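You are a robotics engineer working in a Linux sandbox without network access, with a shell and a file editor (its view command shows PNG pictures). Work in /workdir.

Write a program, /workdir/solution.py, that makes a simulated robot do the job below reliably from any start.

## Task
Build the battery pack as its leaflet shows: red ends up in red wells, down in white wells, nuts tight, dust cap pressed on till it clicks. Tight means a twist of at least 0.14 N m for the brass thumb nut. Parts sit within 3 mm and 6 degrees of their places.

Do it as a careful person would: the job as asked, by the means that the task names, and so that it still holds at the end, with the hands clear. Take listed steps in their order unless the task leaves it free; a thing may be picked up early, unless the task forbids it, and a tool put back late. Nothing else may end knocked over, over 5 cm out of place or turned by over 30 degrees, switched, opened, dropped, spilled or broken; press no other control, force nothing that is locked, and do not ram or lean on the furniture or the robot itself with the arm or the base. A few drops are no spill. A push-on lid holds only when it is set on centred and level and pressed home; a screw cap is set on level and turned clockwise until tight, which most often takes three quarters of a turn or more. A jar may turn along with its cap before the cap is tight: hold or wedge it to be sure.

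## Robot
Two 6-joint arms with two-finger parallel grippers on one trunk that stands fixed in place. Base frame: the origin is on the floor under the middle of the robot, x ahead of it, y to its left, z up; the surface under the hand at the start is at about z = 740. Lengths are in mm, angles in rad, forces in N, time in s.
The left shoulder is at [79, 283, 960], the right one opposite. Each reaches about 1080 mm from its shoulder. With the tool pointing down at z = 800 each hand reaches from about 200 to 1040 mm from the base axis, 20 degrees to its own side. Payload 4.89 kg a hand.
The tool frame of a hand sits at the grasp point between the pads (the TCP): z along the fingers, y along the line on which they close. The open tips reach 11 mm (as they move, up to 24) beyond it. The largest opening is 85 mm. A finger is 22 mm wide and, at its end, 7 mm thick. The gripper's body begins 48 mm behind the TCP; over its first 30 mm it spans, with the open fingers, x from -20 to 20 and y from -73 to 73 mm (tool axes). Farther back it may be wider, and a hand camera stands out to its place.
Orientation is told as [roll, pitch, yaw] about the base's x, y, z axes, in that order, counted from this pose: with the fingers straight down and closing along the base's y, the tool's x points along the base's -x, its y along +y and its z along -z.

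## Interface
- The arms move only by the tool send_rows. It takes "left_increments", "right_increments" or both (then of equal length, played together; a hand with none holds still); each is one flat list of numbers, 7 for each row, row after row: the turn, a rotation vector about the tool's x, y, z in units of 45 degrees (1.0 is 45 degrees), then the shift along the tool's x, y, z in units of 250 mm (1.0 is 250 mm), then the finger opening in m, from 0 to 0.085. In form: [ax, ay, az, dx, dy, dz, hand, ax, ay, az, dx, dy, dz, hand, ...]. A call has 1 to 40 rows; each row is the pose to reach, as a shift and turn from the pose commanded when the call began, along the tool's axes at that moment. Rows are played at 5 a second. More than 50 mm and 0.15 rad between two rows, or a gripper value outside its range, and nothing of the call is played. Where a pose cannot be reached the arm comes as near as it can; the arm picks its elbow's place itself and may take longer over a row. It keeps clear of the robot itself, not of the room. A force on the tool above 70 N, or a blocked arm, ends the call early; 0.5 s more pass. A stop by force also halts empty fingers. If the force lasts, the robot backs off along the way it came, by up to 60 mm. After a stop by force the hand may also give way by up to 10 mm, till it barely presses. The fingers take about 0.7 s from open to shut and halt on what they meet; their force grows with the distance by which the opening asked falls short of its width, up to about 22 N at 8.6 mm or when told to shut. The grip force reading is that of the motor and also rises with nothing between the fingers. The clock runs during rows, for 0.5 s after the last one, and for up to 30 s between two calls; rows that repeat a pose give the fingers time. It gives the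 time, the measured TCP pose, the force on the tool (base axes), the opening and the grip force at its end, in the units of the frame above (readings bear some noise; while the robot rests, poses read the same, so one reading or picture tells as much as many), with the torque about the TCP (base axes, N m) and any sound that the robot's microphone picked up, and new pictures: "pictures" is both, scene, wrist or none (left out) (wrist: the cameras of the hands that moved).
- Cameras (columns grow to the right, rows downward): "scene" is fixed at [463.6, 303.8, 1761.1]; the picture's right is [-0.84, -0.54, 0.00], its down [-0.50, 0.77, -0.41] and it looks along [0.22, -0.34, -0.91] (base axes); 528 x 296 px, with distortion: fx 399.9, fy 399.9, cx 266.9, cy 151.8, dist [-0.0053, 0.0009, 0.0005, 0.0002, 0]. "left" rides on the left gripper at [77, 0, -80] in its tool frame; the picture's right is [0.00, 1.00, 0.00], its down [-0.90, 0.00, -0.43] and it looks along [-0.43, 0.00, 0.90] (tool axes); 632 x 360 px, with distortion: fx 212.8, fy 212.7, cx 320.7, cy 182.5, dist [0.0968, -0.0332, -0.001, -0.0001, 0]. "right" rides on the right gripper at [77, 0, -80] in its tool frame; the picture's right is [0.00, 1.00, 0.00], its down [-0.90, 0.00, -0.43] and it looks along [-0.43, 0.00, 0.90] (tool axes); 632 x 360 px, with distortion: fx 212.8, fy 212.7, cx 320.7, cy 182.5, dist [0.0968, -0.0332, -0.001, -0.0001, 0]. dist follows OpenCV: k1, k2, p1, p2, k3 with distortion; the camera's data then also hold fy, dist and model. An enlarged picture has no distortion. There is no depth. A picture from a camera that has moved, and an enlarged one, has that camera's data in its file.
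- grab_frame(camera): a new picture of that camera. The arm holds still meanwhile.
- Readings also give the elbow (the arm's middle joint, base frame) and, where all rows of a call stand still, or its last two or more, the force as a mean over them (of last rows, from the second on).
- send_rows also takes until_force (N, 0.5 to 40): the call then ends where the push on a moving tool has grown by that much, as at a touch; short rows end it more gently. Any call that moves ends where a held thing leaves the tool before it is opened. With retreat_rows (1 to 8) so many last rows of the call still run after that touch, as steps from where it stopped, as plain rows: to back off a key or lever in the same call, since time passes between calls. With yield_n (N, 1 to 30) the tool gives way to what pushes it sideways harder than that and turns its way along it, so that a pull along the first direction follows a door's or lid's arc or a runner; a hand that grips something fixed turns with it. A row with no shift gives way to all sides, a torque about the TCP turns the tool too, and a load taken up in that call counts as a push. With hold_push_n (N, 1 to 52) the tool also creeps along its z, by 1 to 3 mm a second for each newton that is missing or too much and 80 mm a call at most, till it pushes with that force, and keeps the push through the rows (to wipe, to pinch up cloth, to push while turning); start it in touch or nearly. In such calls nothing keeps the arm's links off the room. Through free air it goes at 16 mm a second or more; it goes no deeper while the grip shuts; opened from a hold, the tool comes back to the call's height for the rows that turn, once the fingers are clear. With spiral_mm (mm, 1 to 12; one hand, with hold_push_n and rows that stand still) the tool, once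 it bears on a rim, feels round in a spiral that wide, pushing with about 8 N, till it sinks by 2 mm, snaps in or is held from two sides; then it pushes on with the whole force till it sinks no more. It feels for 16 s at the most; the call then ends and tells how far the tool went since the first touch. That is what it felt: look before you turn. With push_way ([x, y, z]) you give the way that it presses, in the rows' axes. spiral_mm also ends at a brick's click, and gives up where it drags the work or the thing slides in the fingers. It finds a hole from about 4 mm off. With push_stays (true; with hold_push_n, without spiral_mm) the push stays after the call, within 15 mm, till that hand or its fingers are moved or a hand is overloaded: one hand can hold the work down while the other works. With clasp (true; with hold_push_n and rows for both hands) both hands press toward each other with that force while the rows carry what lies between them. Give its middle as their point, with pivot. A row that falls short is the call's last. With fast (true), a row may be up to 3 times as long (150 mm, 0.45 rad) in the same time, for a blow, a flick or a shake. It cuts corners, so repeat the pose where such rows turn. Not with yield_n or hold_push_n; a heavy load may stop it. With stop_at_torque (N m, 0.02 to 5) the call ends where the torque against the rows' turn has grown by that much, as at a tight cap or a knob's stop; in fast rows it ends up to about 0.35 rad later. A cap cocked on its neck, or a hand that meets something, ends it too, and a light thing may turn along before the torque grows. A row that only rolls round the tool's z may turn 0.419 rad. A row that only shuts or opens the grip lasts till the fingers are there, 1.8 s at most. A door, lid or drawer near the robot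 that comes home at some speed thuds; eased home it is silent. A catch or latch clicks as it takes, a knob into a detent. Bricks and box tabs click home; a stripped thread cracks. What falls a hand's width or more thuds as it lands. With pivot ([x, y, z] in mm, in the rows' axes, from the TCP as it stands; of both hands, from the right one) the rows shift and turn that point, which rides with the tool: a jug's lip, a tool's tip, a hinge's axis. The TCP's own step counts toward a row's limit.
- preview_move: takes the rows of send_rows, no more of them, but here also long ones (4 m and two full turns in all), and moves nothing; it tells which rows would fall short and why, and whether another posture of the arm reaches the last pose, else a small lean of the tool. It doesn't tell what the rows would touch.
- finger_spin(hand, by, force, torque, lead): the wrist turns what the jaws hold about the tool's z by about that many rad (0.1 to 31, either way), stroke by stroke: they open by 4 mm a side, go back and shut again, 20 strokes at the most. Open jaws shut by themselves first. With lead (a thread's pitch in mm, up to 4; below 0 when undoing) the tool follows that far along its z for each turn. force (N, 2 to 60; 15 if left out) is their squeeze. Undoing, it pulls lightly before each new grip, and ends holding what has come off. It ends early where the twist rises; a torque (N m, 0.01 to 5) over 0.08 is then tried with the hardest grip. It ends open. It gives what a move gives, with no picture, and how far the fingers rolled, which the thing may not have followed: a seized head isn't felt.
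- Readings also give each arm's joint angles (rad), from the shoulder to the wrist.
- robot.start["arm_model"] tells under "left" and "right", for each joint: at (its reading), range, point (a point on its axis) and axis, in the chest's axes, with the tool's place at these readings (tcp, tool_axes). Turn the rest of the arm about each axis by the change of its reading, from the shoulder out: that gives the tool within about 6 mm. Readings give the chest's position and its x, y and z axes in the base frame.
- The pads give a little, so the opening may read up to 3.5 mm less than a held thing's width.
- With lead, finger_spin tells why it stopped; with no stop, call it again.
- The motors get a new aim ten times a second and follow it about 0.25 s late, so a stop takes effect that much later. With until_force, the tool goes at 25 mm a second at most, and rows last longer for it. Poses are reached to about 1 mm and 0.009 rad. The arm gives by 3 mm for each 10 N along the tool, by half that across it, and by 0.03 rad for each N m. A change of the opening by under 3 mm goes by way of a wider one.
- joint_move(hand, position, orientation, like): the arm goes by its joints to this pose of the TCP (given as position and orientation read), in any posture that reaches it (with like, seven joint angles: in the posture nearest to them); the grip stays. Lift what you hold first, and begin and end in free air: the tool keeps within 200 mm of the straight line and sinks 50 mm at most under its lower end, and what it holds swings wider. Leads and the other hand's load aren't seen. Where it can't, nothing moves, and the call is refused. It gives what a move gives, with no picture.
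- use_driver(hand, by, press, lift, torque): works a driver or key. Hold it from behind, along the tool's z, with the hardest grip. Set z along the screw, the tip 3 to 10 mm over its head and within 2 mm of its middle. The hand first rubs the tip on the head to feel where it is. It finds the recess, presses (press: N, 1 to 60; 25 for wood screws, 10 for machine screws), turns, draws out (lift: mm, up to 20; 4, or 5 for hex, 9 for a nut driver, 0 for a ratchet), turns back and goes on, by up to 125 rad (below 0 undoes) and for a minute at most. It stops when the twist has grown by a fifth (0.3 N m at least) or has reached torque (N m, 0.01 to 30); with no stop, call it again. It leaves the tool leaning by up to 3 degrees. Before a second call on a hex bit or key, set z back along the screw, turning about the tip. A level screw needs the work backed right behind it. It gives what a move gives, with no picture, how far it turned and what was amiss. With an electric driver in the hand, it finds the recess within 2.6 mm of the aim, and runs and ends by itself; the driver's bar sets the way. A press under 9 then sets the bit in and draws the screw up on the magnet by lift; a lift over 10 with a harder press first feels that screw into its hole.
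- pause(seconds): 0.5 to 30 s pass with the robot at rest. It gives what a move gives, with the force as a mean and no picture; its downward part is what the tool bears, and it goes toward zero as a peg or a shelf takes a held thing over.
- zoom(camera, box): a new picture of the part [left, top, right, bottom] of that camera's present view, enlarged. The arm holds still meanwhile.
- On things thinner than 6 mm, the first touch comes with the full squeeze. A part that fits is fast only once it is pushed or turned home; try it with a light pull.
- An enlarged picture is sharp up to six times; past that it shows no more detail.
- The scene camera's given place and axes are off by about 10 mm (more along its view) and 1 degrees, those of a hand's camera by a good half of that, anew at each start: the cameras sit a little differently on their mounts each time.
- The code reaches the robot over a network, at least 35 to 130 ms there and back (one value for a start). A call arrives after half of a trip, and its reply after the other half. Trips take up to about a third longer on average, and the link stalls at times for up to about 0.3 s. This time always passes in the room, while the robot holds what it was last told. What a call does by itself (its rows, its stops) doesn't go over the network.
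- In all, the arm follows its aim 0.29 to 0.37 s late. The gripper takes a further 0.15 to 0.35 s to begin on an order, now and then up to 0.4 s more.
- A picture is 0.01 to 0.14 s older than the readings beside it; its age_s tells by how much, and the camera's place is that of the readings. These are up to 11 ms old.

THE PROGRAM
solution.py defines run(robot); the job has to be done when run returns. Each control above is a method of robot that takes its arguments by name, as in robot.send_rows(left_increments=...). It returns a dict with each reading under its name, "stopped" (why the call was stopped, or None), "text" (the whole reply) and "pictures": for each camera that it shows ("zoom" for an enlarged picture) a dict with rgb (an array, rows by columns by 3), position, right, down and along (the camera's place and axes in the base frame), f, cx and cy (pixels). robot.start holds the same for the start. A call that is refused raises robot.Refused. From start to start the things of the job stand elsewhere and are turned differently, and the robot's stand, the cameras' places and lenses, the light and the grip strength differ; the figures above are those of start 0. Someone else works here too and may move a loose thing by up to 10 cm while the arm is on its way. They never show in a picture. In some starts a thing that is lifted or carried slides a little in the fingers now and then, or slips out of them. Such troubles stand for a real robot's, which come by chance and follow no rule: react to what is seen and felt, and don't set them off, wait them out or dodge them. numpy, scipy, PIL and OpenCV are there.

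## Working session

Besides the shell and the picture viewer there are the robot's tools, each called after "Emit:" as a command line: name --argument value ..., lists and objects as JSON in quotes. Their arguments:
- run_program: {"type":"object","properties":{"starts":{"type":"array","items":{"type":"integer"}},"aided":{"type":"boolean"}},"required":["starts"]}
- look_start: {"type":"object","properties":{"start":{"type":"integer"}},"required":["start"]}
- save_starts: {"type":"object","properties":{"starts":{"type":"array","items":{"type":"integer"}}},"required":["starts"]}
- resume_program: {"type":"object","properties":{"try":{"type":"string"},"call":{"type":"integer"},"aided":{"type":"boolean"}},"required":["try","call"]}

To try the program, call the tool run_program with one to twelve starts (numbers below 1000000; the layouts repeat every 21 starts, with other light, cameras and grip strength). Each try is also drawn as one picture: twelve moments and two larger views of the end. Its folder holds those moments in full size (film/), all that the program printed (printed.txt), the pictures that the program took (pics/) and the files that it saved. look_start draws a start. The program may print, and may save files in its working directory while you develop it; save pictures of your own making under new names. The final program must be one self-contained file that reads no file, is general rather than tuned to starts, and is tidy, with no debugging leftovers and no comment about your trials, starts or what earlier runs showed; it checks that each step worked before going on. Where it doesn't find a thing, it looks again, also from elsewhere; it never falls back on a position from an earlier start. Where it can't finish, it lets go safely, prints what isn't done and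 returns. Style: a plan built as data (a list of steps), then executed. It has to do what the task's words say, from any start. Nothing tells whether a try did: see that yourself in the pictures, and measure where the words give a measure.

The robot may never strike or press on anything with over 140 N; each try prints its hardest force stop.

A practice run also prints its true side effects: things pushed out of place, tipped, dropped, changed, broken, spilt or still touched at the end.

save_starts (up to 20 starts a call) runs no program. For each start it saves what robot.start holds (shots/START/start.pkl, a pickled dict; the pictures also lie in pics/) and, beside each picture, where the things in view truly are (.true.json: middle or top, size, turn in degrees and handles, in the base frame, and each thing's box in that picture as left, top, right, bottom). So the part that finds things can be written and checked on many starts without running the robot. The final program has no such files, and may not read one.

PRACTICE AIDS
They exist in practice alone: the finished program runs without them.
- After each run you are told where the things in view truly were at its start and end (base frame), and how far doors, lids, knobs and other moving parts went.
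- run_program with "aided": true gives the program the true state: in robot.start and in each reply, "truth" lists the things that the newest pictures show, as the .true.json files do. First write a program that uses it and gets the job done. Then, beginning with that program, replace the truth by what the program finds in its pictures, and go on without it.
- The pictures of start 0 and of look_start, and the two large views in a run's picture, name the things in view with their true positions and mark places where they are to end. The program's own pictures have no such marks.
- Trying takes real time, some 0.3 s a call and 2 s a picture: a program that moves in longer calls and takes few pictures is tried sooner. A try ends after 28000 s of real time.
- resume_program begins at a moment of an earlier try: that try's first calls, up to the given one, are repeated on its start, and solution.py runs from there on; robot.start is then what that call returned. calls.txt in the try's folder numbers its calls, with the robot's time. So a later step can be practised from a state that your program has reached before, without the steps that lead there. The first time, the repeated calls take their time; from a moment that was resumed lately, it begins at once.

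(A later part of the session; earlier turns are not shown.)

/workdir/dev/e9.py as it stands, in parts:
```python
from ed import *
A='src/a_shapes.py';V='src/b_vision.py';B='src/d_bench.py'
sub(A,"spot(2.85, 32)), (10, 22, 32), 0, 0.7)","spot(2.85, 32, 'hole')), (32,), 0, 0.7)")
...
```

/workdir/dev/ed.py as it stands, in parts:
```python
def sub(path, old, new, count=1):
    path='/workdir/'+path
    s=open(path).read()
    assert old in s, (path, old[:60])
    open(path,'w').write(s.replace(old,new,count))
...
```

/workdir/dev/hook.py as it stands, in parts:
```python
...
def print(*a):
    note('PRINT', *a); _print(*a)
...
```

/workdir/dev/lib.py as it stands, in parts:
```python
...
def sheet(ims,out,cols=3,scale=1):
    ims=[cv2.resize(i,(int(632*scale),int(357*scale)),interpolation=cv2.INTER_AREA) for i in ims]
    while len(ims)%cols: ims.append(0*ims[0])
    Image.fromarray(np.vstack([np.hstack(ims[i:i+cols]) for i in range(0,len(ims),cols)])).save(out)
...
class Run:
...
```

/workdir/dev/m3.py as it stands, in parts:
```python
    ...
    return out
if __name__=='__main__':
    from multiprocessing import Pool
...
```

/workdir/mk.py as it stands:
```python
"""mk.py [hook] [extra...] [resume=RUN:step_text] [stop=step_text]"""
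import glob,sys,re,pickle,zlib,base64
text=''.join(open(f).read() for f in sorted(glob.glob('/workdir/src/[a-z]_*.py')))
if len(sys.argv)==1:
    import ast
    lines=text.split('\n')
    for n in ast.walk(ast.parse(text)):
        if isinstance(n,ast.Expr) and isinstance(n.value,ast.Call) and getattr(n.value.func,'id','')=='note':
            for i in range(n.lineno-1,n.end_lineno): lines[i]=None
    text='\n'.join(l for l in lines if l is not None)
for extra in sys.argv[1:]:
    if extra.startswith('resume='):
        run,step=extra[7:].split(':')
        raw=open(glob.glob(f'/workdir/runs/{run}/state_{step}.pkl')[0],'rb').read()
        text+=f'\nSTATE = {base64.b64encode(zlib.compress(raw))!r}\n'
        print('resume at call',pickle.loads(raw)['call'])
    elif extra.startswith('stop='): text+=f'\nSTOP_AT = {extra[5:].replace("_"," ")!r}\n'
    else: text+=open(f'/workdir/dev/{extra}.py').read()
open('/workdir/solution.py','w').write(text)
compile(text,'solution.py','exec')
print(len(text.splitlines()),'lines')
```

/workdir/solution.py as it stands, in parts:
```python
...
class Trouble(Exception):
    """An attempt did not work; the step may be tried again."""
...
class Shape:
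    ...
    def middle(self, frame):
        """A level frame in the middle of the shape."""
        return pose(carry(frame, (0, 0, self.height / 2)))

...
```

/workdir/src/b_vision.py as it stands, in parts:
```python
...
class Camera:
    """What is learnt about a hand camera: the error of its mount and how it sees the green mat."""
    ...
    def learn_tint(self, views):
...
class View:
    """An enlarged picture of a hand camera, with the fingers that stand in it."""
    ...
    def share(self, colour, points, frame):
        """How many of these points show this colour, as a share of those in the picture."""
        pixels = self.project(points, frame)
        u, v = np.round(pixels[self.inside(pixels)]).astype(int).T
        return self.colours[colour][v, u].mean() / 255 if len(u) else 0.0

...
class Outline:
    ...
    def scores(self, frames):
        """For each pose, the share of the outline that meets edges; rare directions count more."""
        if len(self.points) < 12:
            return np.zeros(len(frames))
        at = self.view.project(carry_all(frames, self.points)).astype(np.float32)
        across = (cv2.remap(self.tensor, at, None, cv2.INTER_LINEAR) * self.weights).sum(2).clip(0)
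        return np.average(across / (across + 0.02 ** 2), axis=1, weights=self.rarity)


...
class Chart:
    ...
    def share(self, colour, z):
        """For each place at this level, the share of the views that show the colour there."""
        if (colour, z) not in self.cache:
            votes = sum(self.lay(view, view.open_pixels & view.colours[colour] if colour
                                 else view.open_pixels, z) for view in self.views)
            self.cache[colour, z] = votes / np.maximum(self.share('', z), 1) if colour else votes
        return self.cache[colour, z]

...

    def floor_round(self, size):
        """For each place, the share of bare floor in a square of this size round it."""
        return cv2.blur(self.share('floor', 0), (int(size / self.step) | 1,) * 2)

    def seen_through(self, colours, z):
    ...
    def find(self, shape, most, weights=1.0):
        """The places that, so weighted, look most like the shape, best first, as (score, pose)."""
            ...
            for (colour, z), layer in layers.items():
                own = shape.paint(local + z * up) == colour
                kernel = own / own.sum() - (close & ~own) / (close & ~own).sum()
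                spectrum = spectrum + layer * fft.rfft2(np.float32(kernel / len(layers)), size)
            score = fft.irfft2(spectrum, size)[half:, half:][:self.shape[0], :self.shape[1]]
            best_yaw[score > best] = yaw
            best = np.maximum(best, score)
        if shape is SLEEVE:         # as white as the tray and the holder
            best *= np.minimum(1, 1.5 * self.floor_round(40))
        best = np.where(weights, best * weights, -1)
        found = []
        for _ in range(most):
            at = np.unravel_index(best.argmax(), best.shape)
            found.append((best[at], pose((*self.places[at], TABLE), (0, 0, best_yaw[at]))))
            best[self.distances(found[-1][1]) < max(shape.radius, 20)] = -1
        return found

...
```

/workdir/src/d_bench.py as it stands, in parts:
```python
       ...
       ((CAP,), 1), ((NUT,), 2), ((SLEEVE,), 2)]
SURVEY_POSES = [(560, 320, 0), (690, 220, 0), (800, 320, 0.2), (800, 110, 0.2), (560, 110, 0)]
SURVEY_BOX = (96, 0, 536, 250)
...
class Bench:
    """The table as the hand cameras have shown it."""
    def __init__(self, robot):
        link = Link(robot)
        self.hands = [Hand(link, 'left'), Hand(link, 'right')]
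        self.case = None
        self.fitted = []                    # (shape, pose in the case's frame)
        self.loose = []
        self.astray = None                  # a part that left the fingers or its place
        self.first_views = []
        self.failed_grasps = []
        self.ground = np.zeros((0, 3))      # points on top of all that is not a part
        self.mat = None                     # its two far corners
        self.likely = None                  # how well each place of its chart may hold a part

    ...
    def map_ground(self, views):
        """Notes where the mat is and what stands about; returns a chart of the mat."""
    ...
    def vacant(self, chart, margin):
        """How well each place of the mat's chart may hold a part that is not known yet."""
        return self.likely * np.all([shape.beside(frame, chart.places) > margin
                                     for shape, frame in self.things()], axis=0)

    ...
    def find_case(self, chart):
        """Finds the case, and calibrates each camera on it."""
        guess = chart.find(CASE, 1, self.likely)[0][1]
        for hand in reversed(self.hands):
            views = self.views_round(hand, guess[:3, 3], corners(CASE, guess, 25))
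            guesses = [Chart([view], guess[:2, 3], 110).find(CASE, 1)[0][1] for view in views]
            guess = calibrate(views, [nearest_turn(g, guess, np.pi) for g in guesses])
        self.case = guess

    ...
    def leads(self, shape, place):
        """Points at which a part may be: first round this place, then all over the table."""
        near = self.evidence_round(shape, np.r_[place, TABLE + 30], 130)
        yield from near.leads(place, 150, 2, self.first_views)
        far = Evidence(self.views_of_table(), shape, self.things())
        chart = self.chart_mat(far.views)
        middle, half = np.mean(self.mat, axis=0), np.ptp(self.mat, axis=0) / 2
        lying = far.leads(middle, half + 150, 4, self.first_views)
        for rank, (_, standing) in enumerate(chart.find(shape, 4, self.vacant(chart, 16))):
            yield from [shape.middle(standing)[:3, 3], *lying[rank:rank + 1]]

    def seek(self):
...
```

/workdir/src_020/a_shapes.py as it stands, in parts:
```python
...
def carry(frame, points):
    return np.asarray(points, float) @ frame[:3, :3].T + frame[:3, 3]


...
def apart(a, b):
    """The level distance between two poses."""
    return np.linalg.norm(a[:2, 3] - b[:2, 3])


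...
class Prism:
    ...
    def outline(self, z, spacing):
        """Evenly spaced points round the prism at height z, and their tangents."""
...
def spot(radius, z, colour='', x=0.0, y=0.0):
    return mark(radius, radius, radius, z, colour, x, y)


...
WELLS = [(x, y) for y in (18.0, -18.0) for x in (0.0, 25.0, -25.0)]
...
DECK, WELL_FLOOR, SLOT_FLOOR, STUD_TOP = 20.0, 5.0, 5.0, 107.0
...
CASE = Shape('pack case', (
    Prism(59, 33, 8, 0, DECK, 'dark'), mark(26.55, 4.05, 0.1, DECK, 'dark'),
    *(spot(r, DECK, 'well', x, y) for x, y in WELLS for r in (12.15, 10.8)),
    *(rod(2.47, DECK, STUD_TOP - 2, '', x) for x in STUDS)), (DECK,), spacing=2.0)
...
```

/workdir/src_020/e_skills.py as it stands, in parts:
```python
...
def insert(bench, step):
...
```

View /workdir/v/a.png

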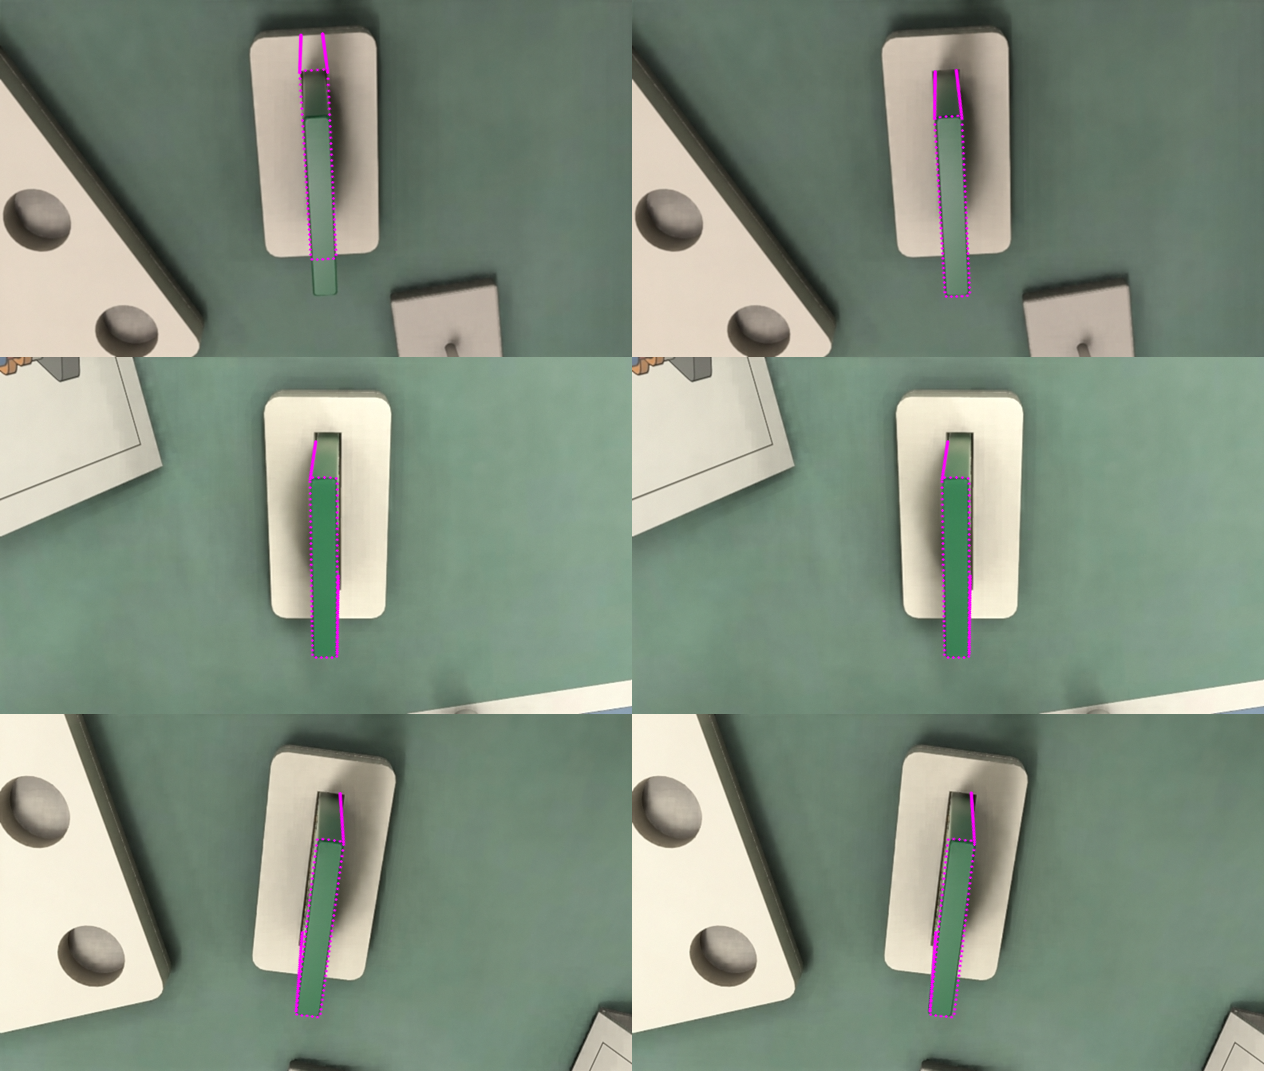

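```bash
cd /workdir/dev; export OMP_NUM_THREADS=1; time python3 n2.py 'grasp \w+ (cell|sleeve|contact|lid|thumb|dust)' $(cd ../runs; ls -d 018* 019_start[25] 020*); cd ..; sed -n 1,8p runs/020_start10/log.txt | cut -c1-200; sed -n 8,16p runs/020_start10/log.txt | cut -c1-170; sed -n 44,56p runs/020_start10/log.txt | cut -c1-170; sed -n 158,182p runs/020_start12/log.txt | cut -c1-170;  sed -n 232,253p runs/020_start12/log.txt | cut -c1-170
```

```text
018_start8 #68 sleeve old 0.24 new 0.23 [-2.   0.2  0. ] 0.2
020_start12 #50 sleeve old 0.27 new 0.31 [-0.8  5.2 -0. ] 0.2
020_start13 #55 sleeve old 0.29 new 0.25 [-2.3 -2.6 -0. ] 0.2
020_start8 #8 cell old 0.53 new 0.86 [-2.9 -0.2  5. ] 0.4
  70.3 c43 PRINT survey: the case is not clear in the pictures
 147.0 c87 calib [ 0.47 -2.15 -4.66] [-6.24 -1.45 -1.71] [785.28  25.87] 77.99
 184.8 c101 calib [ -0.91   1.84 -12.67] [ -9.61 -12.37  -6.56] [784.95  26.16] 77.88
 184.8 c101 survey [('cell gr', 572, 36), ('contact', 784, -128), ('lid', 898, -138), ('monitor', 852, 296), ('cell', 684, -12), ('cell', 702, 336), ('cell', 712, 76), ('cell', 754, 124), ('cell', 630
 200.1 c103 #1 v32 case sup 0.92/869 at [785.22  26.36 740.  ] d [ 0.25 -0.21  0.  ] [ 0.   -0.   -0.01]
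 200.1 c103 wells [0. 1. 1. 1. 0. 0.]
 200.1 c103 == cell 1
 200.1 c103 grasp left cell at [652. 280.] cost 0.0 yaw -0.00 lean 0 w 21 tilt 0.00 rise 0.0
 200.1 c103 grasp left cell at [652. 280.] cost 0.0 yaw -0.00 lean 0 w 21 tilt 0.00 rise 0.0
 205.2 c106 #2 v33 part 0.40 sup 0.87/259 at [653.55 282.02 745.  ] d [1.55 2.02 5.  ] [0. 0. 0.]
 209.2 c109 #3 v34 near 0.88 [ 0.06 -0.03] sup 0.92/259 at [653.65 281.95 745.  ] d [ 0.1  -0.07  0.  ] [ 0. -0.  0.]
 214.7 c112 gap 20.9 [ 0.36  0.   75.  ] [ 0.36 -0.42 75.  ]
 227.1 c117 #4 v35 grip sup 0.51/231 at [767.63  31.49 860.93] d [-0.28  0.22  0.  ] [-0. -0. -0.]
 227.1 c118 #5 v36 case sup 0.82/751 at [784.83  25.84 740.  ] d [-0.59  0.27  0.  ] [0.   0.   0.02]
 235.5 c121 from [ 0.58 -0.46 17.9 ]
 237.1 c122 peck [0. 0.] to [ 0.61 -0.22 13.6 ] True [-0.6 -1.3  0.3] [ 0.   -0.02  0.01]
 238.4 c123 from [-0.44 -0.18 15.3 ]
 276.4 c151 from [ 0.92 -1.91 15.  ]
 277.7 c152 peck [ 0.2 -1.4] to [ 0.85 -1.88 13.5 ] True [-0.7  0.1 -0.1] [-0.01  0.07 -0.03]
 277.7 c152 PRINT cell 1: the cell does not go in
 294.9 c156 aside [604. -79.] 13.500600051224751 0.0
 302.5 c161 #6 v37 case sup 0.92/869 at [786.68  26.89 740.  ] d [ 1.41 -1.59 -0.  ] [ 0.   -0.   -0.67]
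 302.5 c161 grasp left cell at [702. 336.] cost 0.1 yaw -0.00 lean 0 w 21 tilt 0.00 rise 0.0
 308.1 c164 #7 v38 part 0.54 sup 0.90/259 at [702.56 336.73 745.  ] d [0.56 0.73 5.  ] [0. 0. 0.]
 311.6 c167 #8 v39 near 0.75 [ 0.27 -0.08] sup 0.93/259 at [703.12 336.61 745.  ] d [ 0.56 -0.12  0.  ] [0. 0. 0.]
 316.9 c170 gap 21.4 [-0.6  0.  74.4] [-0.6  -0.21 74.4 ]
 329.4 c175 #9 v40 grip sup 0.73/229 at [768.04  31.46 861.25] d [ 0.22 -0.12 -0.  ] [-0.  0.  0.]
 329.4 c176 #10 v41 case sup 0.83/754 at [786.57  26.39 740.  ] d [-0.51 -0.01  0.  ] [-0.   -0.    0.01]
 337.9 c179 from [ 0.23  0.78 17.1 ]
 339.6 c180 peck [0. 0.] to [ 0.02 -0.09 13.5 ] True [ 0.7  0.3 -0.8] [ 0.04  0.   -0.02]
 982.6 c505 grasp right lid at [788. -56.] cost 5.2 yaw 1.57 lean 0 w 58 tilt 0.00 rise 0.0
 995.1 c510 #73 v122 part 0.89 sup 0.79/307 at [788.95 -56.63 740.  ] d [-0.63 -0.95 -0.  ] [ 0.   -0.    0.86]
 998.7 c513 #74 v123 near 0.73 [0.06 0.18] sup 0.84/307 at [789.38 -56.25 740.  ] d [ 0.38 -0.43  0.  ] [ 0.   -0.   -0.19]
1004.5 c516 gap 58.2 [ 0.31  0.   18.5 ] [ 0.34 -0.22 19.5 ]
1013.2 c521 #75 v124 grip sup 0.60/323 at [632.69 111.27 860.41] d [ 0.02 -0.22 -0.  ] [ 0.  0. -0.]
1013.2 c522 #76 v125 case sup 0.64/94 at [633.71 110.5  740.  ] d [-0.53 -0.02  0.  ] [-0.  0.  0.]
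1017.4 c525 from [ 0.09  0.2  24.7 ]
1021.5 c526 peck [0. 0.] to [0.17 0.45 2.4 ] True [2.3 0.8 0. ] [-0.01 -0.01 -0.04]
1027.8 c533 #77 v128 case sup 0.29/569 at [633.64 110.91 740.  ] d [ 0.41  0.04 -0.  ] [-0.    0.   -0.09]
1027.8 c533 PRINT lid: the case is not where it was
1041.5 c538 #78 v129 case sup 0.88/173 at [633.19 110.3  740.  ] d [-0.16  0.54 -0.  ] [-0.    0.    0.13]
1041.5 c539 #79 v130 case sup 0.88/173 at [633.09 110.35 740.  ] d [ 0.06  0.1  -0.  ] [-0.    0.   -0.01]
1063.8 c551 #80 v131 seated sup 0.69/1116 at [633.11 110.1  821.65] d [-0.25  0.01 -1.35] [ 0.01  0.31 -0.06]
1063.8 c551 == thumb nut 1
1063.8 c551 grasp left thumb nut at [496.  40.] cost 0.0 yaw -0.52 lean 0 w 22 tilt 0.00 rise 0.0
1072.8 c554 #81 v135 part 0.87 sup 1.00/104 at [495.91  42.43 740.  ] d [-0.09  2.43 -0.  ] [0. 0. 0.]
1076.7 c557 #82 v136 near 0.86 [ 0.4  -0.31] sup 1.00/104 at [496.4   42.08 740.  ] d [ 0.49 -0.35  0.  ] [0. 0. 0.]
1081.3 c560 gap 21.9 [-0.4  0.  27. ] [-0.31 -0.08 26.9 ]
1089.9 c565 #83 v137 grip sup 0.99/134 at [630.19 158.62 859.97] d [0.52 0.34 0.  ] [-0.  0.  0.]
1089.9 c566 #84 v138 case sup 0.90/183 at [633.3  110.47 740.  ] d [ 0.1  -0.22  0.  ] [-0.    0.    0.03]
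1094.1 c569 from [-0.05 -0.06 17.8 ]
1096.8 c570 peck [0. 0.] to [0.05 0.03 4.5 ] True [ 0.8 -0.7  0.6] [-0.05  0.01  0.03]
1163.9 c573 spin 31 0.06 18.326 None [630.1 157.9 860.1]
1224.9 c574 spin 15.446121026090267 0.06 15.446 None [629.6 158.1 859.3]
1229.6 c578 #85 v139 case sup 0.93/164 at [632.93 110.46 740.  ] d [ 0.02  0.37 -0.  ] [-0.   -0.   -0.11]
1747.7 c681 == dust cap
1747.7 c681 grasp right dust cap at [ 616. -204.] cost 0.1 yaw 0.20 lean 0 w 16 tilt 0.00 rise 0.0
1758.2 c686 #103 v157 part 0.87 sup 1.00/123 at [ 617.9  -204.71  740.  ] d [ 1.72 -1.08  0.  ] [ 0.   -0.    3.84]
1761.5 c689 #104 v158 near 0.75 [0.94 0.03] sup 0.99/123 at [ 618.87 -204.82  740.  ] d [ 0.91 -0.36 -0.  ] [-0.   -0.   -0.21]
1766.2 c692 gap 15.8 [ 0.26  0.   30.2 ] [ 0.27  0.38 30.1 ]
1777.2 c697 #105 v159 grip sup 0.23/73 at [633.59 110.13 860.59] d [-0.35  0.21  0.  ] [-0.  0. -0.]
1777.2 c697 PRINT dust cap: the dust cap has slid in the fingers
1791.5 c701 aside [596. -27.] -0.3021314946458915 0.0
1807.6 c709 #106 v160 case sup 0.83/130 at [634.15 110.95 740.  ] d [ 0.2   0.07 -0.  ] [-0.  0. -0.]
1807.6 c709 grasp right dust cap at [596. -27.] cost 0.1 yaw 0.52 lean 0 w 16 tilt 0.00 rise 0.0
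1819.2 c714 #107 v161 part 0.87 sup 1.00/123 at [596.36 -27.07 740.  ] d [ 0.28 -0.24  0.  ] [ 0.    0.   -0.06]
1823.2 c717 #108 v162 near 0.84 [0.5  0.28] sup 0.99/123 at [596.87 -26.79 740.  ] d [ 0.58 -0.01  0.  ] [ 0.    0.   -0.34]
1828.2 c720 gap 16.0 [-0.29  0.   28.7 ] [-0.29  0.12 28.7 ]
1838.2 c725 #109 v163 grip sup 1.00/62 at [634.17 112.02 860.71] d [ 0.94 -0.13 -0.  ] [-0. -0.  0.]
1838.2 c726 #110 v164 case sup 0.71/116 at [635.08 110.87 740.  ] d [-0.08 -0.93  0.  ] [ 0.    0.   -0.27]
1842.8 c729 from [ 0.66 -0.43 10.  ]
1845.5 c730 peck [0. 0.] to [0.26 0.07 0.8 ] True [-0.2 -0.2  0.4] [ 0.03  0.01 -0.01]
1849.1 c731 SOUND heard snap
1849.1 c731 pressed [ 0.56  0.24 -0.6 ] [0.1 0.7 0.2]
1855.7 c736 #111 v165 case sup 0.62/116 at [635.07 110.81 740.  ] d [-0.06  0.01 -0.  ] [ 0.    0.   -0.05]
1855.7 c737 #112 v166 seated sup 1.00/123 at [635.16 110.81 832.4 ] d [ 0.   -0.08  1.4 ] [-0.11 -0.    0.05]
1862.8 c739 PRINT The battery pack is built.
real	1m35.556s
user	1m30.943s
sys	0m1.993s
```

```bash
cd /workdir/dev; sed -n 4p ../runs/020_start10/log.txt; sed -n 14,45p ../runs/020_start10/log.txt | grep peck | cut -c1-120 | head -8; grep -n "grasp" ../runs/020_start10/log.txt | cut -c1-100 | head -12; cat > n4.py <<'E'
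from lib import *
R=Run('020_start10')
sheet([R[i].rgb for i in (10,11,12,13,24,25,35,37)],'../v/a.png',2)
E
python3 n4.py
```

```text
 184.8 c101 survey [('cell gr', 572, 36), ('contact', 784, -128), ('lid', 898, -138), ('monitor', 852, 296), ('cell', 684, -12), ('cell', 702, 336), ('cell', 712, 76), ('cell', 754, 124), ('cell', 630, 166), ('cell', 652, 280), ('dust ca', 692, -144), ('thumb n', 780, -308), ('thumb n', 772, -242), ('sleeve', 684, 162), ('sleeve', 886, 16)]
 237.1 c122 peck [0. 0.] to [ 0.61 -0.22 13.6 ] True [-0.6 -1.3  0.3] [ 0.   -0.02  0.01]
 239.7 c124 peck [0. 0.] to [-0.69 -0.05 13.5 ] True [ 0.7 -0.5  1.3] [ 0.02 -0.03  0.  ]
 242.4 c126 peck [0.7 0. ] to [ 0.58 -0.49 13.2 ] True [-0.2 -0.8 -0.3] [-0.05  0.05  0.04]
 245.2 c128 peck [-0.6  0.4] to [-0.53 -0.06 13.5 ] True [-0.2 -0.6  0.9] [-0.02 -0.01  0.04]
 247.9 c130 peck [ 0.2 -0.7] to [ 0.05 -0.23 13.6 ] True [-0.1 -0.2 -0.2] [-0.01  0.01 -0.01]
 250.6 c132 peck [0.2 0.7] to [ 0.55  0.55 13.4 ] True [-0.4 -0.1  0.4] [-0.01 -0.04 -0.02]
 253.4 c134 peck [-0.6 -0.4] to [-0.23  0.37 13.7 ] True [1.1 0.2 0.4] [-0.03 -0.01  0.  ]
 256.1 c136 peck [1.4 0. ] to [ 0.98 -0.09 13.7 ] True [-0.9 -0.6  0.4] [-0.06  0.03 -0.01]
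8: 200.1 c103 grasp left cell at [652. 280.] cost 0.0 yaw -0.00 lean 0 w 21 tilt 0.00 rise 0.0
49: 302.5 c161 grasp left cell at [702. 336.] cost 0.1 yaw -0.00 lean 0 w 21 tilt 0.00 rise 0.0
62: 349.1 c188 grasp left cell at [630. 166.] cost 0.1 yaw -0.26 lean 0 w 21 tilt 0.00 rise 0.0
73: 393.4 c212 grasp left cell at [684. -12.] cost 0.1 yaw -0.52 lean 0 w 21 tilt 0.00 rise 0.0
84: 437.0 c237 grasp left cell at [754. 124.] cost 0.1 yaw -0.26 lean 0 w 21 tilt 0.00 rise 0.0
95: 482.1 c262 grasp right cell at [604. -79.] cost 0.1 yaw 0.26 lean 0 w 21 tilt 0.00 rise 0.0
106: 531.0 c289 grasp left cell at [712.  76.] cost 8.0 yaw -0.26 lean 0 w 21 tilt 0.00 rise 0.0
118: 615.7 c328 grasp left monitor board at [852. 296.] cost 1.4 yaw 1.40 lean 0 w 7 tilt 0.00 rise 
137: 688.5 c365 grasp left sleeve at [684. 162.] cost 0.1 yaw -0.26 lean 0 w 13 tilt 0.00 rise 0.0
145: 754.8 c401 grasp left sleeve at [683.79 162.1 ] cost 0.0 yaw -0.16 lean 0 w 13 tilt 0.00 rise 0
155: 813.2 c426 grasp left sleeve at [886.  16.] cost 23.9 yaw -0.00 lean 0.15 w 13 tilt 0.15 rise 0
160: 849.4 c442 grasp right sleeve at [629. -54.] cost 0.1 yaw 0.26 lean 0 w 13 tilt 0.00 rise 0.0
```

View /workdir/v/a.png

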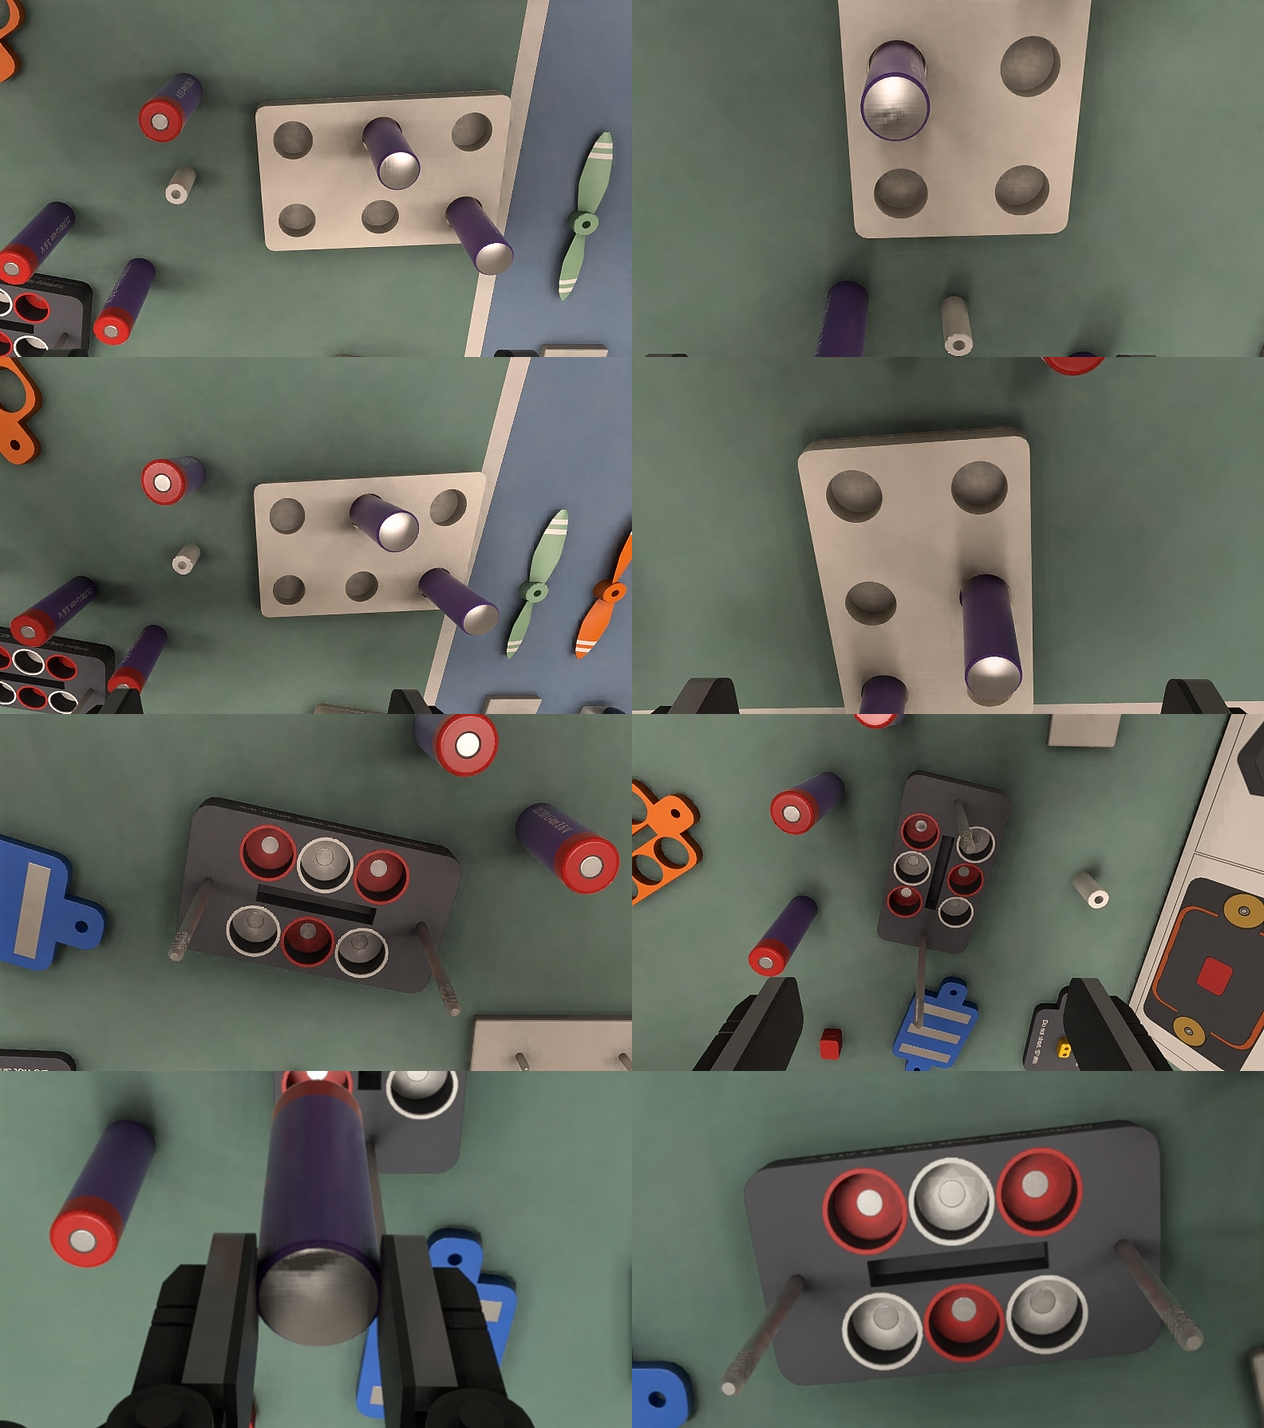

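```bash
cd /workdir/dev; cat m3.py; cat > n5.py <<'E'
from lib import *
import re
cv2.setNumThreads(1)
def survey_views(R,n=10,first=0):
    cams={s:Camera(dict(f=212.8,cx=320.7,cy=182.5,rgb=np.zeros((360,632,3)))) for s in('left','right')}
    V=[View(dict(R.L[i]['pic'],rgb=np.array(Image.open(R.files[i]).convert('RGB'))),cams[R.L[i]['side']],R.L[i]['tool'],85) for i in range(first,first+n)]
    for c in cams.values(): c.learn_tint([v for v in V if v.camera is c])
    return V
if __name__=='__main__':
  for name in sys.argv[1:]:
    R=Run(name); V=survey_views(R)
    B=Bench.__new__(Bench); chart=B.map_ground(V)
    true=[e['known'][0][1] for e in R.L if e['known']][0]
    out=[]
    for s,f in chart.find(CASE,3,B.likely):
        ring=np.vstack([carry(f,spot(r,DECK,'',x,y).outline(DECK,3)[0]) for x,y in WELLS for r in (5,10)])
        idx=tuple(np.round((ring[:,:2]-chart.corner)/chart.step).astype(int).clip(0,np.array(chart.shape)-1).T)
        out.append(f"{'*' if apart(f,true)<25 else ' '}{s:.2f} red {chart.share('red',DECK)[idx].mean():.2f} dark {chart.share('dark',DECK)[idx].mean():.2f}")
    print(name,' | '.join(out),flush=True)
E
export OMP_NUM_THREADS=1; time python3 n5.py $(cd ../runs; ls -d 017* 018* 019* 020*)
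```

```text
"""offline survey: margins"""
from lib import *
cv2.setNumThreads(1)
def job(run):
    R=Run(run);views=[R[i] for i in range(10)]
    b=Bench.__new__(Bench);b.fitted=[];b.loose=[]
    n=[i for i,e in enumerate(R.L) if e['known']][0]
    b.case=R.L[n]['known'][0][1]
    chart=b.map_ground(views)
    T=true_things(list({(t['name'],*t['centre']):t for e in R.L[:10] for t in (e['truth'] or [])}.values())) if R.L[0]['truth'] else []
    out=run[-10:]+': '
    for shapes,count in KIT:
        vacant,found=b.vacant(chart,6),[]
        matches=[(score,Part(shape,frame)) for shape in shapes for score,frame in chart.find(shape,8,vacant)]
        for score,part in sorted(matches,key=lambda m:-m[0]):
            if all(apart(part.pose,o.pose)>15 for s,o in found): found.append((score,part))
        b.loose+=[p for s,p in found[:count] if s>0.1]
        ok=[min([apart(p.pose,t[1]) for t in T if t[0].name==p.shape.name],default=99)<8 for s,p in found]
        out+=f"{shapes[0].name.split()[-1][:5]} {found[count-1][0]:.2f}/{found[count][0]:.2f} "
    return out
if __name__=='__main__':
    from multiprocessing import Pool
    for o in Pool(2).map(job,sys.argv[1:]): print(o)
017_start1 *0.42 red 0.32 dark 0.39 |  0.26 red 0.00 dark 0.03 |  0.25 red 0.00 dark 0.05
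017_start2 *0.51 red 0.35 dark 0.28 |  0.28 red 0.00 dark 0.03 |  0.26 red 0.00 dark 0.02
017_start4 *0.47 red 0.32 dark 0.33 |  0.25 red 0.00 dark 0.05 |  0.25 red 0.00 dark 0.04
017_start5 *0.43 red 0.33 dark 0.33 |  0.25 red 0.00 dark 0.01 |  0.23 red 0.00 dark 0.03
017_start7 *0.44 red 0.31 dark 0.33 |  0.24 red 0.00 dark 0.04 |  0.23 red 0.00 dark 0.02
018_start0 *0.48 red 0.31 dark 0.33 |  0.26 red 0.00 dark 0.03 |  0.24 red 0.00 dark 0.03
018_start1 *0.42 red 0.32 dark 0.38 |  0.26 red 0.00 dark 0.03 |  0.25 red 0.00 dark 0.04
018_start3 *0.37 red 0.31 dark 0.37 |  0.25 red 0.00 dark 0.05 |  0.25 red 0.00 dark 0.05
018_start6 *0.41 red 0.32 dark 0.35 |  0.26 red 0.00 dark 0.02 |  0.25 red 0.00 dark 0.03
018_start7 *0.44 red 0.30 dark 0.33 |  0.24 red 0.00 dark 0.04 |  0.23 red 0.00 dark 0.02
018_start8 *0.32 red 0.24 dark 0.32 |  0.24 red 0.00 dark 0.05 |  0.21 red 0.00 dark 0.06
018_start9 *0.54 red 0.34 dark 0.25 |  0.26 red 0.00 dark 0.04 |  0.25 red 0.00 dark 0.05
019_start2 *0.51 red 0.34 dark 0.29 |  0.28 red 0.00 dark 0.03 |  0.26 red 0.00 dark 0.02
019_start4 *0.46 red 0.32 dark 0.35 |  0.25 red 0.00 dark 0.04 |  0.25 red 0.00 dark 0.04
019_start5 *0.43 red 0.33 dark 0.33 |  0.25 red 0.00 dark 0.01 |  0.23 red 0.00 dark 0.03
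019_start8 *0.32 red 0.24 dark 0.32 |  0.24 red 0.00 dark 0.05 |  0.21 red 0.00 dark 0.06
020_start10  0.24 red 0.00 dark 0.01 | *0.23 red 0.25 dark 0.40 |  0.23 red 0.00 dark 0.03
020_start11 *0.48 red 0.36 dark 0.20 |  0.24 red 0.00 dark 0.01 |  0.23 red 0.00 dark 0.04
020_start12 *0.45 red 0.36 dark 0.25 |  0.25 red 0.00 dark 0.05 |  0.24 red 0.00 dark 0.04
020_start13 *0.38 red 0.29 dark 0.35 |  0.24 red 0.00 dark 0.04 |  0.22 red 0.00 dark 0.04
020_start4 *0.47 red 0.32 dark 0.35 |  0.25 red 0.00 dark 0.04 |  0.25 red 0.00 dark 0.06
020_start8 *0.33 red 0.24 dark 0.31 |  0.24 red 0.00 dark 0.05 |  0.21 red 0.00 dark 0.06
real	0m23.462s
user	0m21.058s
sys	0m0.415s
```

```bash
cd /workdir/dev; cat > n6.py <<'E'
from n5 import *
R=Run(sys.argv[1]); V=survey_views(R)
print([c.mat for c in {v.camera for v in V}])
sheet([im for i in (1,3,6,8) for im in (V[i].rgb,cm(V[i]))],'../v/a.png',2)
E
python3 n6.py 020_start10
```

```text
[array([109., 130., 114.], dtype=float32), array([112., 125., 108.], dtype=float32)]
```

View /workdir/v/a.png

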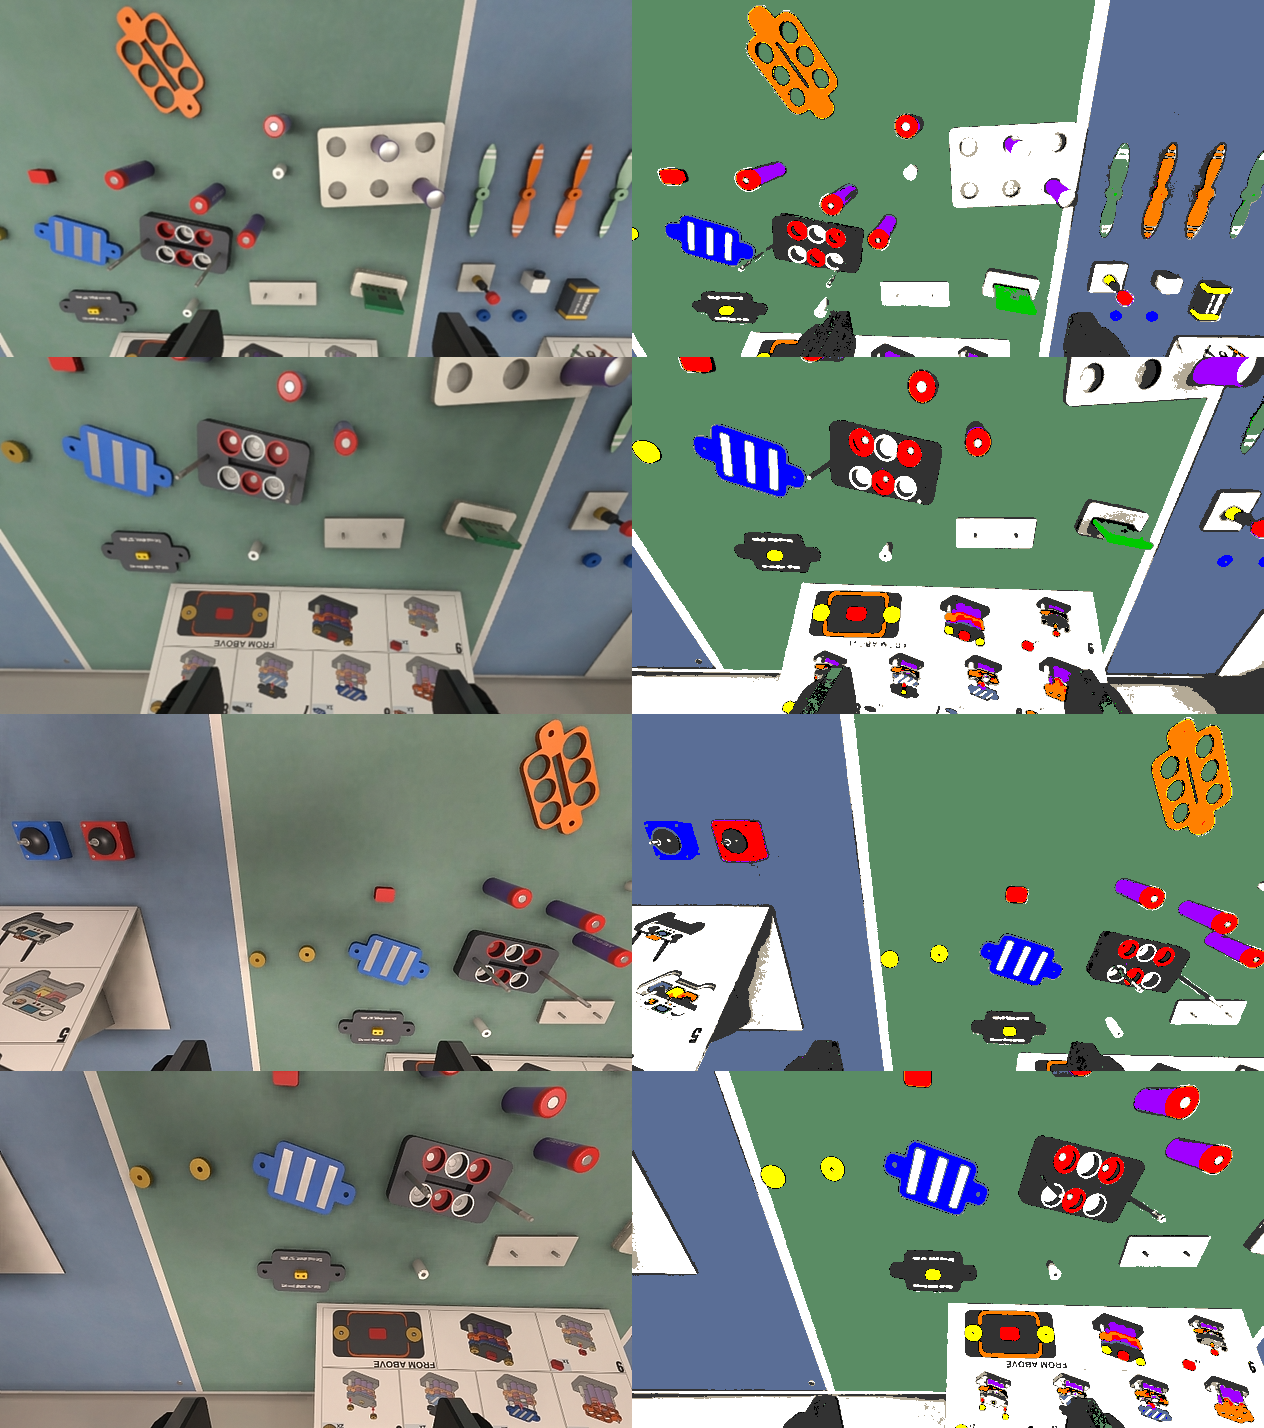

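```bash
cd /workdir/dev; cat > /tmp/e2.py <<'E'
import sys; sys.path.insert(0,'/workdir/dev')
from ed import *
sub('src/b_vision.py', '''    def floor_round(self, size):
        """For each place, the share of bare floor in a square of this size round it."""
        return cv2.blur(self.share('floor', 0), (int(size / self.step) | 1,) * 2)
''','''    def share_round(self, colour, z, size):
        """For each place at this level, the share of a colour in a square of this size round it."""
        return cv2.blur(self.share(colour, z), (int(size / self.step) | 1,) * 2)
''')
sub('src/b_vision.py', "self.floor_round(40))", "self.share_round('floor', 0, 40))")
sub('src/b_vision.py', '''"""For each pose, the share of the outline that meets edges; rare directions count more."""''','''"""For each pose, how much of the outline meets edges; rare directions count more."""''')
sub('src/d_bench.py', """        guess = chart.find(CASE, 1, self.likely)[0][1]
""", """        red_wells = np.minimum(1, 8 * chart.share_round('red', DECK, 70))     # unlike the cell tray
        guess = chart.find(CASE, 1, self.likely * red_wells)[0][1]
""")
sub('src/d_bench.py', "SURVEY_POSES = [(560, 320, 0), (690, 220, 0), (800, 320, 0.2), (800, 110, 0.2), (560, 110, 0)]",
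"""SURVEY_POSES = [(560, 320, 0), (690, 220, 0), (800, 320, 0.2), (800, 110, 0.2), (560, 110, 0),
                (450, 250, 0)]      # x, y to the hand's own side, lean""")
E
python3 /tmp/e2.py; sed -i "s/for s,f in chart.find(CASE,3,B.likely):/for s,f in chart.find(CASE,3,B.likely*np.minimum(1,8*chart.share_round('red',DECK,70))):/" n5.py; export OMP_NUM_THREADS=1; python3 n5.py $(cd ../runs; ls -d 018* 019_start[25] 020*)
```

```text
018_start0 *0.48 red 0.31 dark 0.33 |  0.06 red 0.19 dark 0.01 |  0.05 red 0.10 dark 0.12
018_start1 *0.42 red 0.32 dark 0.38 |  0.06 red 0.06 dark 0.05 |  0.06 red 0.04 dark 0.05
018_start3 *0.37 red 0.31 dark 0.37 |  0.05 red 0.10 dark 0.15 |  0.05 red 0.09 dark 0.28
018_start6 *0.41 red 0.32 dark 0.35 |  0.05 red 0.10 dark 0.32 |  0.05 red 0.07 dark 0.05
018_start7 *0.44 red 0.30 dark 0.33 |  0.10 red 0.08 dark 0.06 |  0.07 red 0.18 dark 0.03
018_start8 *0.32 red 0.24 dark 0.32 |  0.07 red 0.10 dark 0.04 |  0.06 red 0.10 dark 0.24
018_start9 *0.54 red 0.34 dark 0.25 |  0.07 red 0.16 dark 0.00 |  0.07 red 0.13 dark 0.11
019_start2 *0.51 red 0.34 dark 0.29 |  0.07 red 0.12 dark 0.13 |  0.05 red 0.08 dark 0.06
019_start5 *0.43 red 0.33 dark 0.33 |  0.06 red 0.14 dark 0.00 |  0.05 red 0.14 dark 0.13
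020_start10 *0.23 red 0.25 dark 0.40 |  0.08 red 0.20 dark 0.18 |  0.05 red 0.12 dark 0.29
020_start11 *0.48 red 0.36 dark 0.20 |  0.12 red 0.22 dark 0.05 |  0.05 red 0.08 dark 0.09
020_start12 *0.45 red 0.36 dark 0.25 |  0.06 red 0.12 dark 0.12 |  0.06 red 0.11 dark 0.15
020_start13 *0.38 red 0.29 dark 0.35 |  0.08 red 0.14 dark 0.03 |  0.06 red 0.04 dark 0.02
020_start4 *0.47 red 0.32 dark 0.35 |  0.10 red 0.12 dark 0.31 |  0.07 red 0.06 dark 0.04
020_start8 *0.33 red 0.24 dark 0.31 |  0.08 red 0.10 dark 0.04 |  0.06 red 0.12 dark 0.25
```

```bash
cd /workdir/dev; cat > /tmp/e3.py <<'E'
import sys; sys.path.insert(0,'/workdir/dev')
from ed import *
sub('src/d_bench.py', """        lying = far.leads(middle, half + 150, 4, self.first_views)
        for rank, (_, standing) in enumerate(chart.find(shape, 4, self.vacant(chart, 16))):
            yield from [shape.middle(standing)[:3, 3], *lying[rank:rank + 1]]
""", """        most = 4 + 4 * (self.vain_searches % 3)     # a repeated search follows further leads
        lying = far.leads(middle, half + 150, most, self.first_views)
        standing = chart.find(shape, most, self.vacant(chart, 16))
        for rank in range(most - 4, most):
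            yield from [shape.middle(standing[rank][1])[:3, 3], *lying[rank:rank + 1]]
""")
sub('src/d_bench.py', """                self.astray = None
                return
        raise Trouble(f'the {shape.name} is nowhere""", """                self.astray, self.vain_searches = None, 0
                return
        self.vain_searches += 1
        raise Trouble(f'the {shape.name} is nowhere""")
sub('src/d_bench.py', """        self.first_views = []
""", """        self.vain_searches = 0
        self.first_views = []
""")
E
python3 /tmp/e3.py; cd ..
python3 mk.py; awk 'length>100{print FILENAME": "FNR}' solution.py; python3 -m pyflakes solution.py 2>&1 | head; cd dev; cat k8.py | head -30; export OMP_NUM_THREADS=1; grep -c seek ../runs/02*/log.txt
```

```text
2097 lines
python3.13: No module named pyflakes
"""refit the seeks whose lead is near a true part of the kind (only those followed by 'found')"""
from lib import *
import re
cv2.setNumThreads(1)
np.set_printoptions(precision=0,suppress=True,linewidth=200)
def job(run,only):
    R=Run(run);name=None;seen=[]
    for l in open(R.dir+'/log.txt'):
        m=re.search(r'(?:INJECT|DROP) (.*?) \[',l)
        if m: name=m[1]
        if ' seek ' in l and name and re.search(only,name):
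            j=int(re.search(r' v(\d+) ',l)[1]);lead=np.array(re.findall(r'\[(.*?)\]',l)[0].split(),float)
            shape=[s for s in NAMES.values() if s.name==name][0]
            ts=[x[2] for x in true_things([t for e in R.L[j-3:j+1] for t in e['truth']]) if x[0].name==name and np.linalg.norm(x[2]['centre']-lead)<40]
            if not ts or ts[0]['centre'] in seen: continue
            t=ts[0];seen.append(t['centre'])
            known=[(globals()[n],f) for n,f in R.L[j]['known']]
            ev=Evidence([R[n] for n in range(j-3,j+1)],shape,known);f=ev.fit(lead)
            g=ev.sharpen(f.pose@shape.flip,[])
            print(run[-1],name,t['tilt'],'->',round(np.degrees(tilt(f.pose))),round(np.linalg.norm(shape.middle(f.pose)[:3,3]-t['centre']),1),f'fill {ev.filling(f.pose[None])[0]:.2f} gold {ev.gold_at_foot(f.pose):.2f}/{ev.gold_at_foot(f.pose@shape.flip):.2f} sup {f.support:.2f}/{f.count} m {ev.merit(f):.2f} flip {ev.merit(g):.2f}',flush=True)
if __name__=='__main__':
    from multiprocessing import Pool
    Pool(2).starmap(job,[(r,sys.argv[1]) for r in sys.argv[2:]],1)
../runs/020_start10/log.txt:1
../runs/020_start11/log.txt:0
../runs/020_start12/log.txt:4
../runs/020_start13/log.txt:60
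../runs/020_start4/log.txt:6
../runs/020_start8/log.txt:2
```

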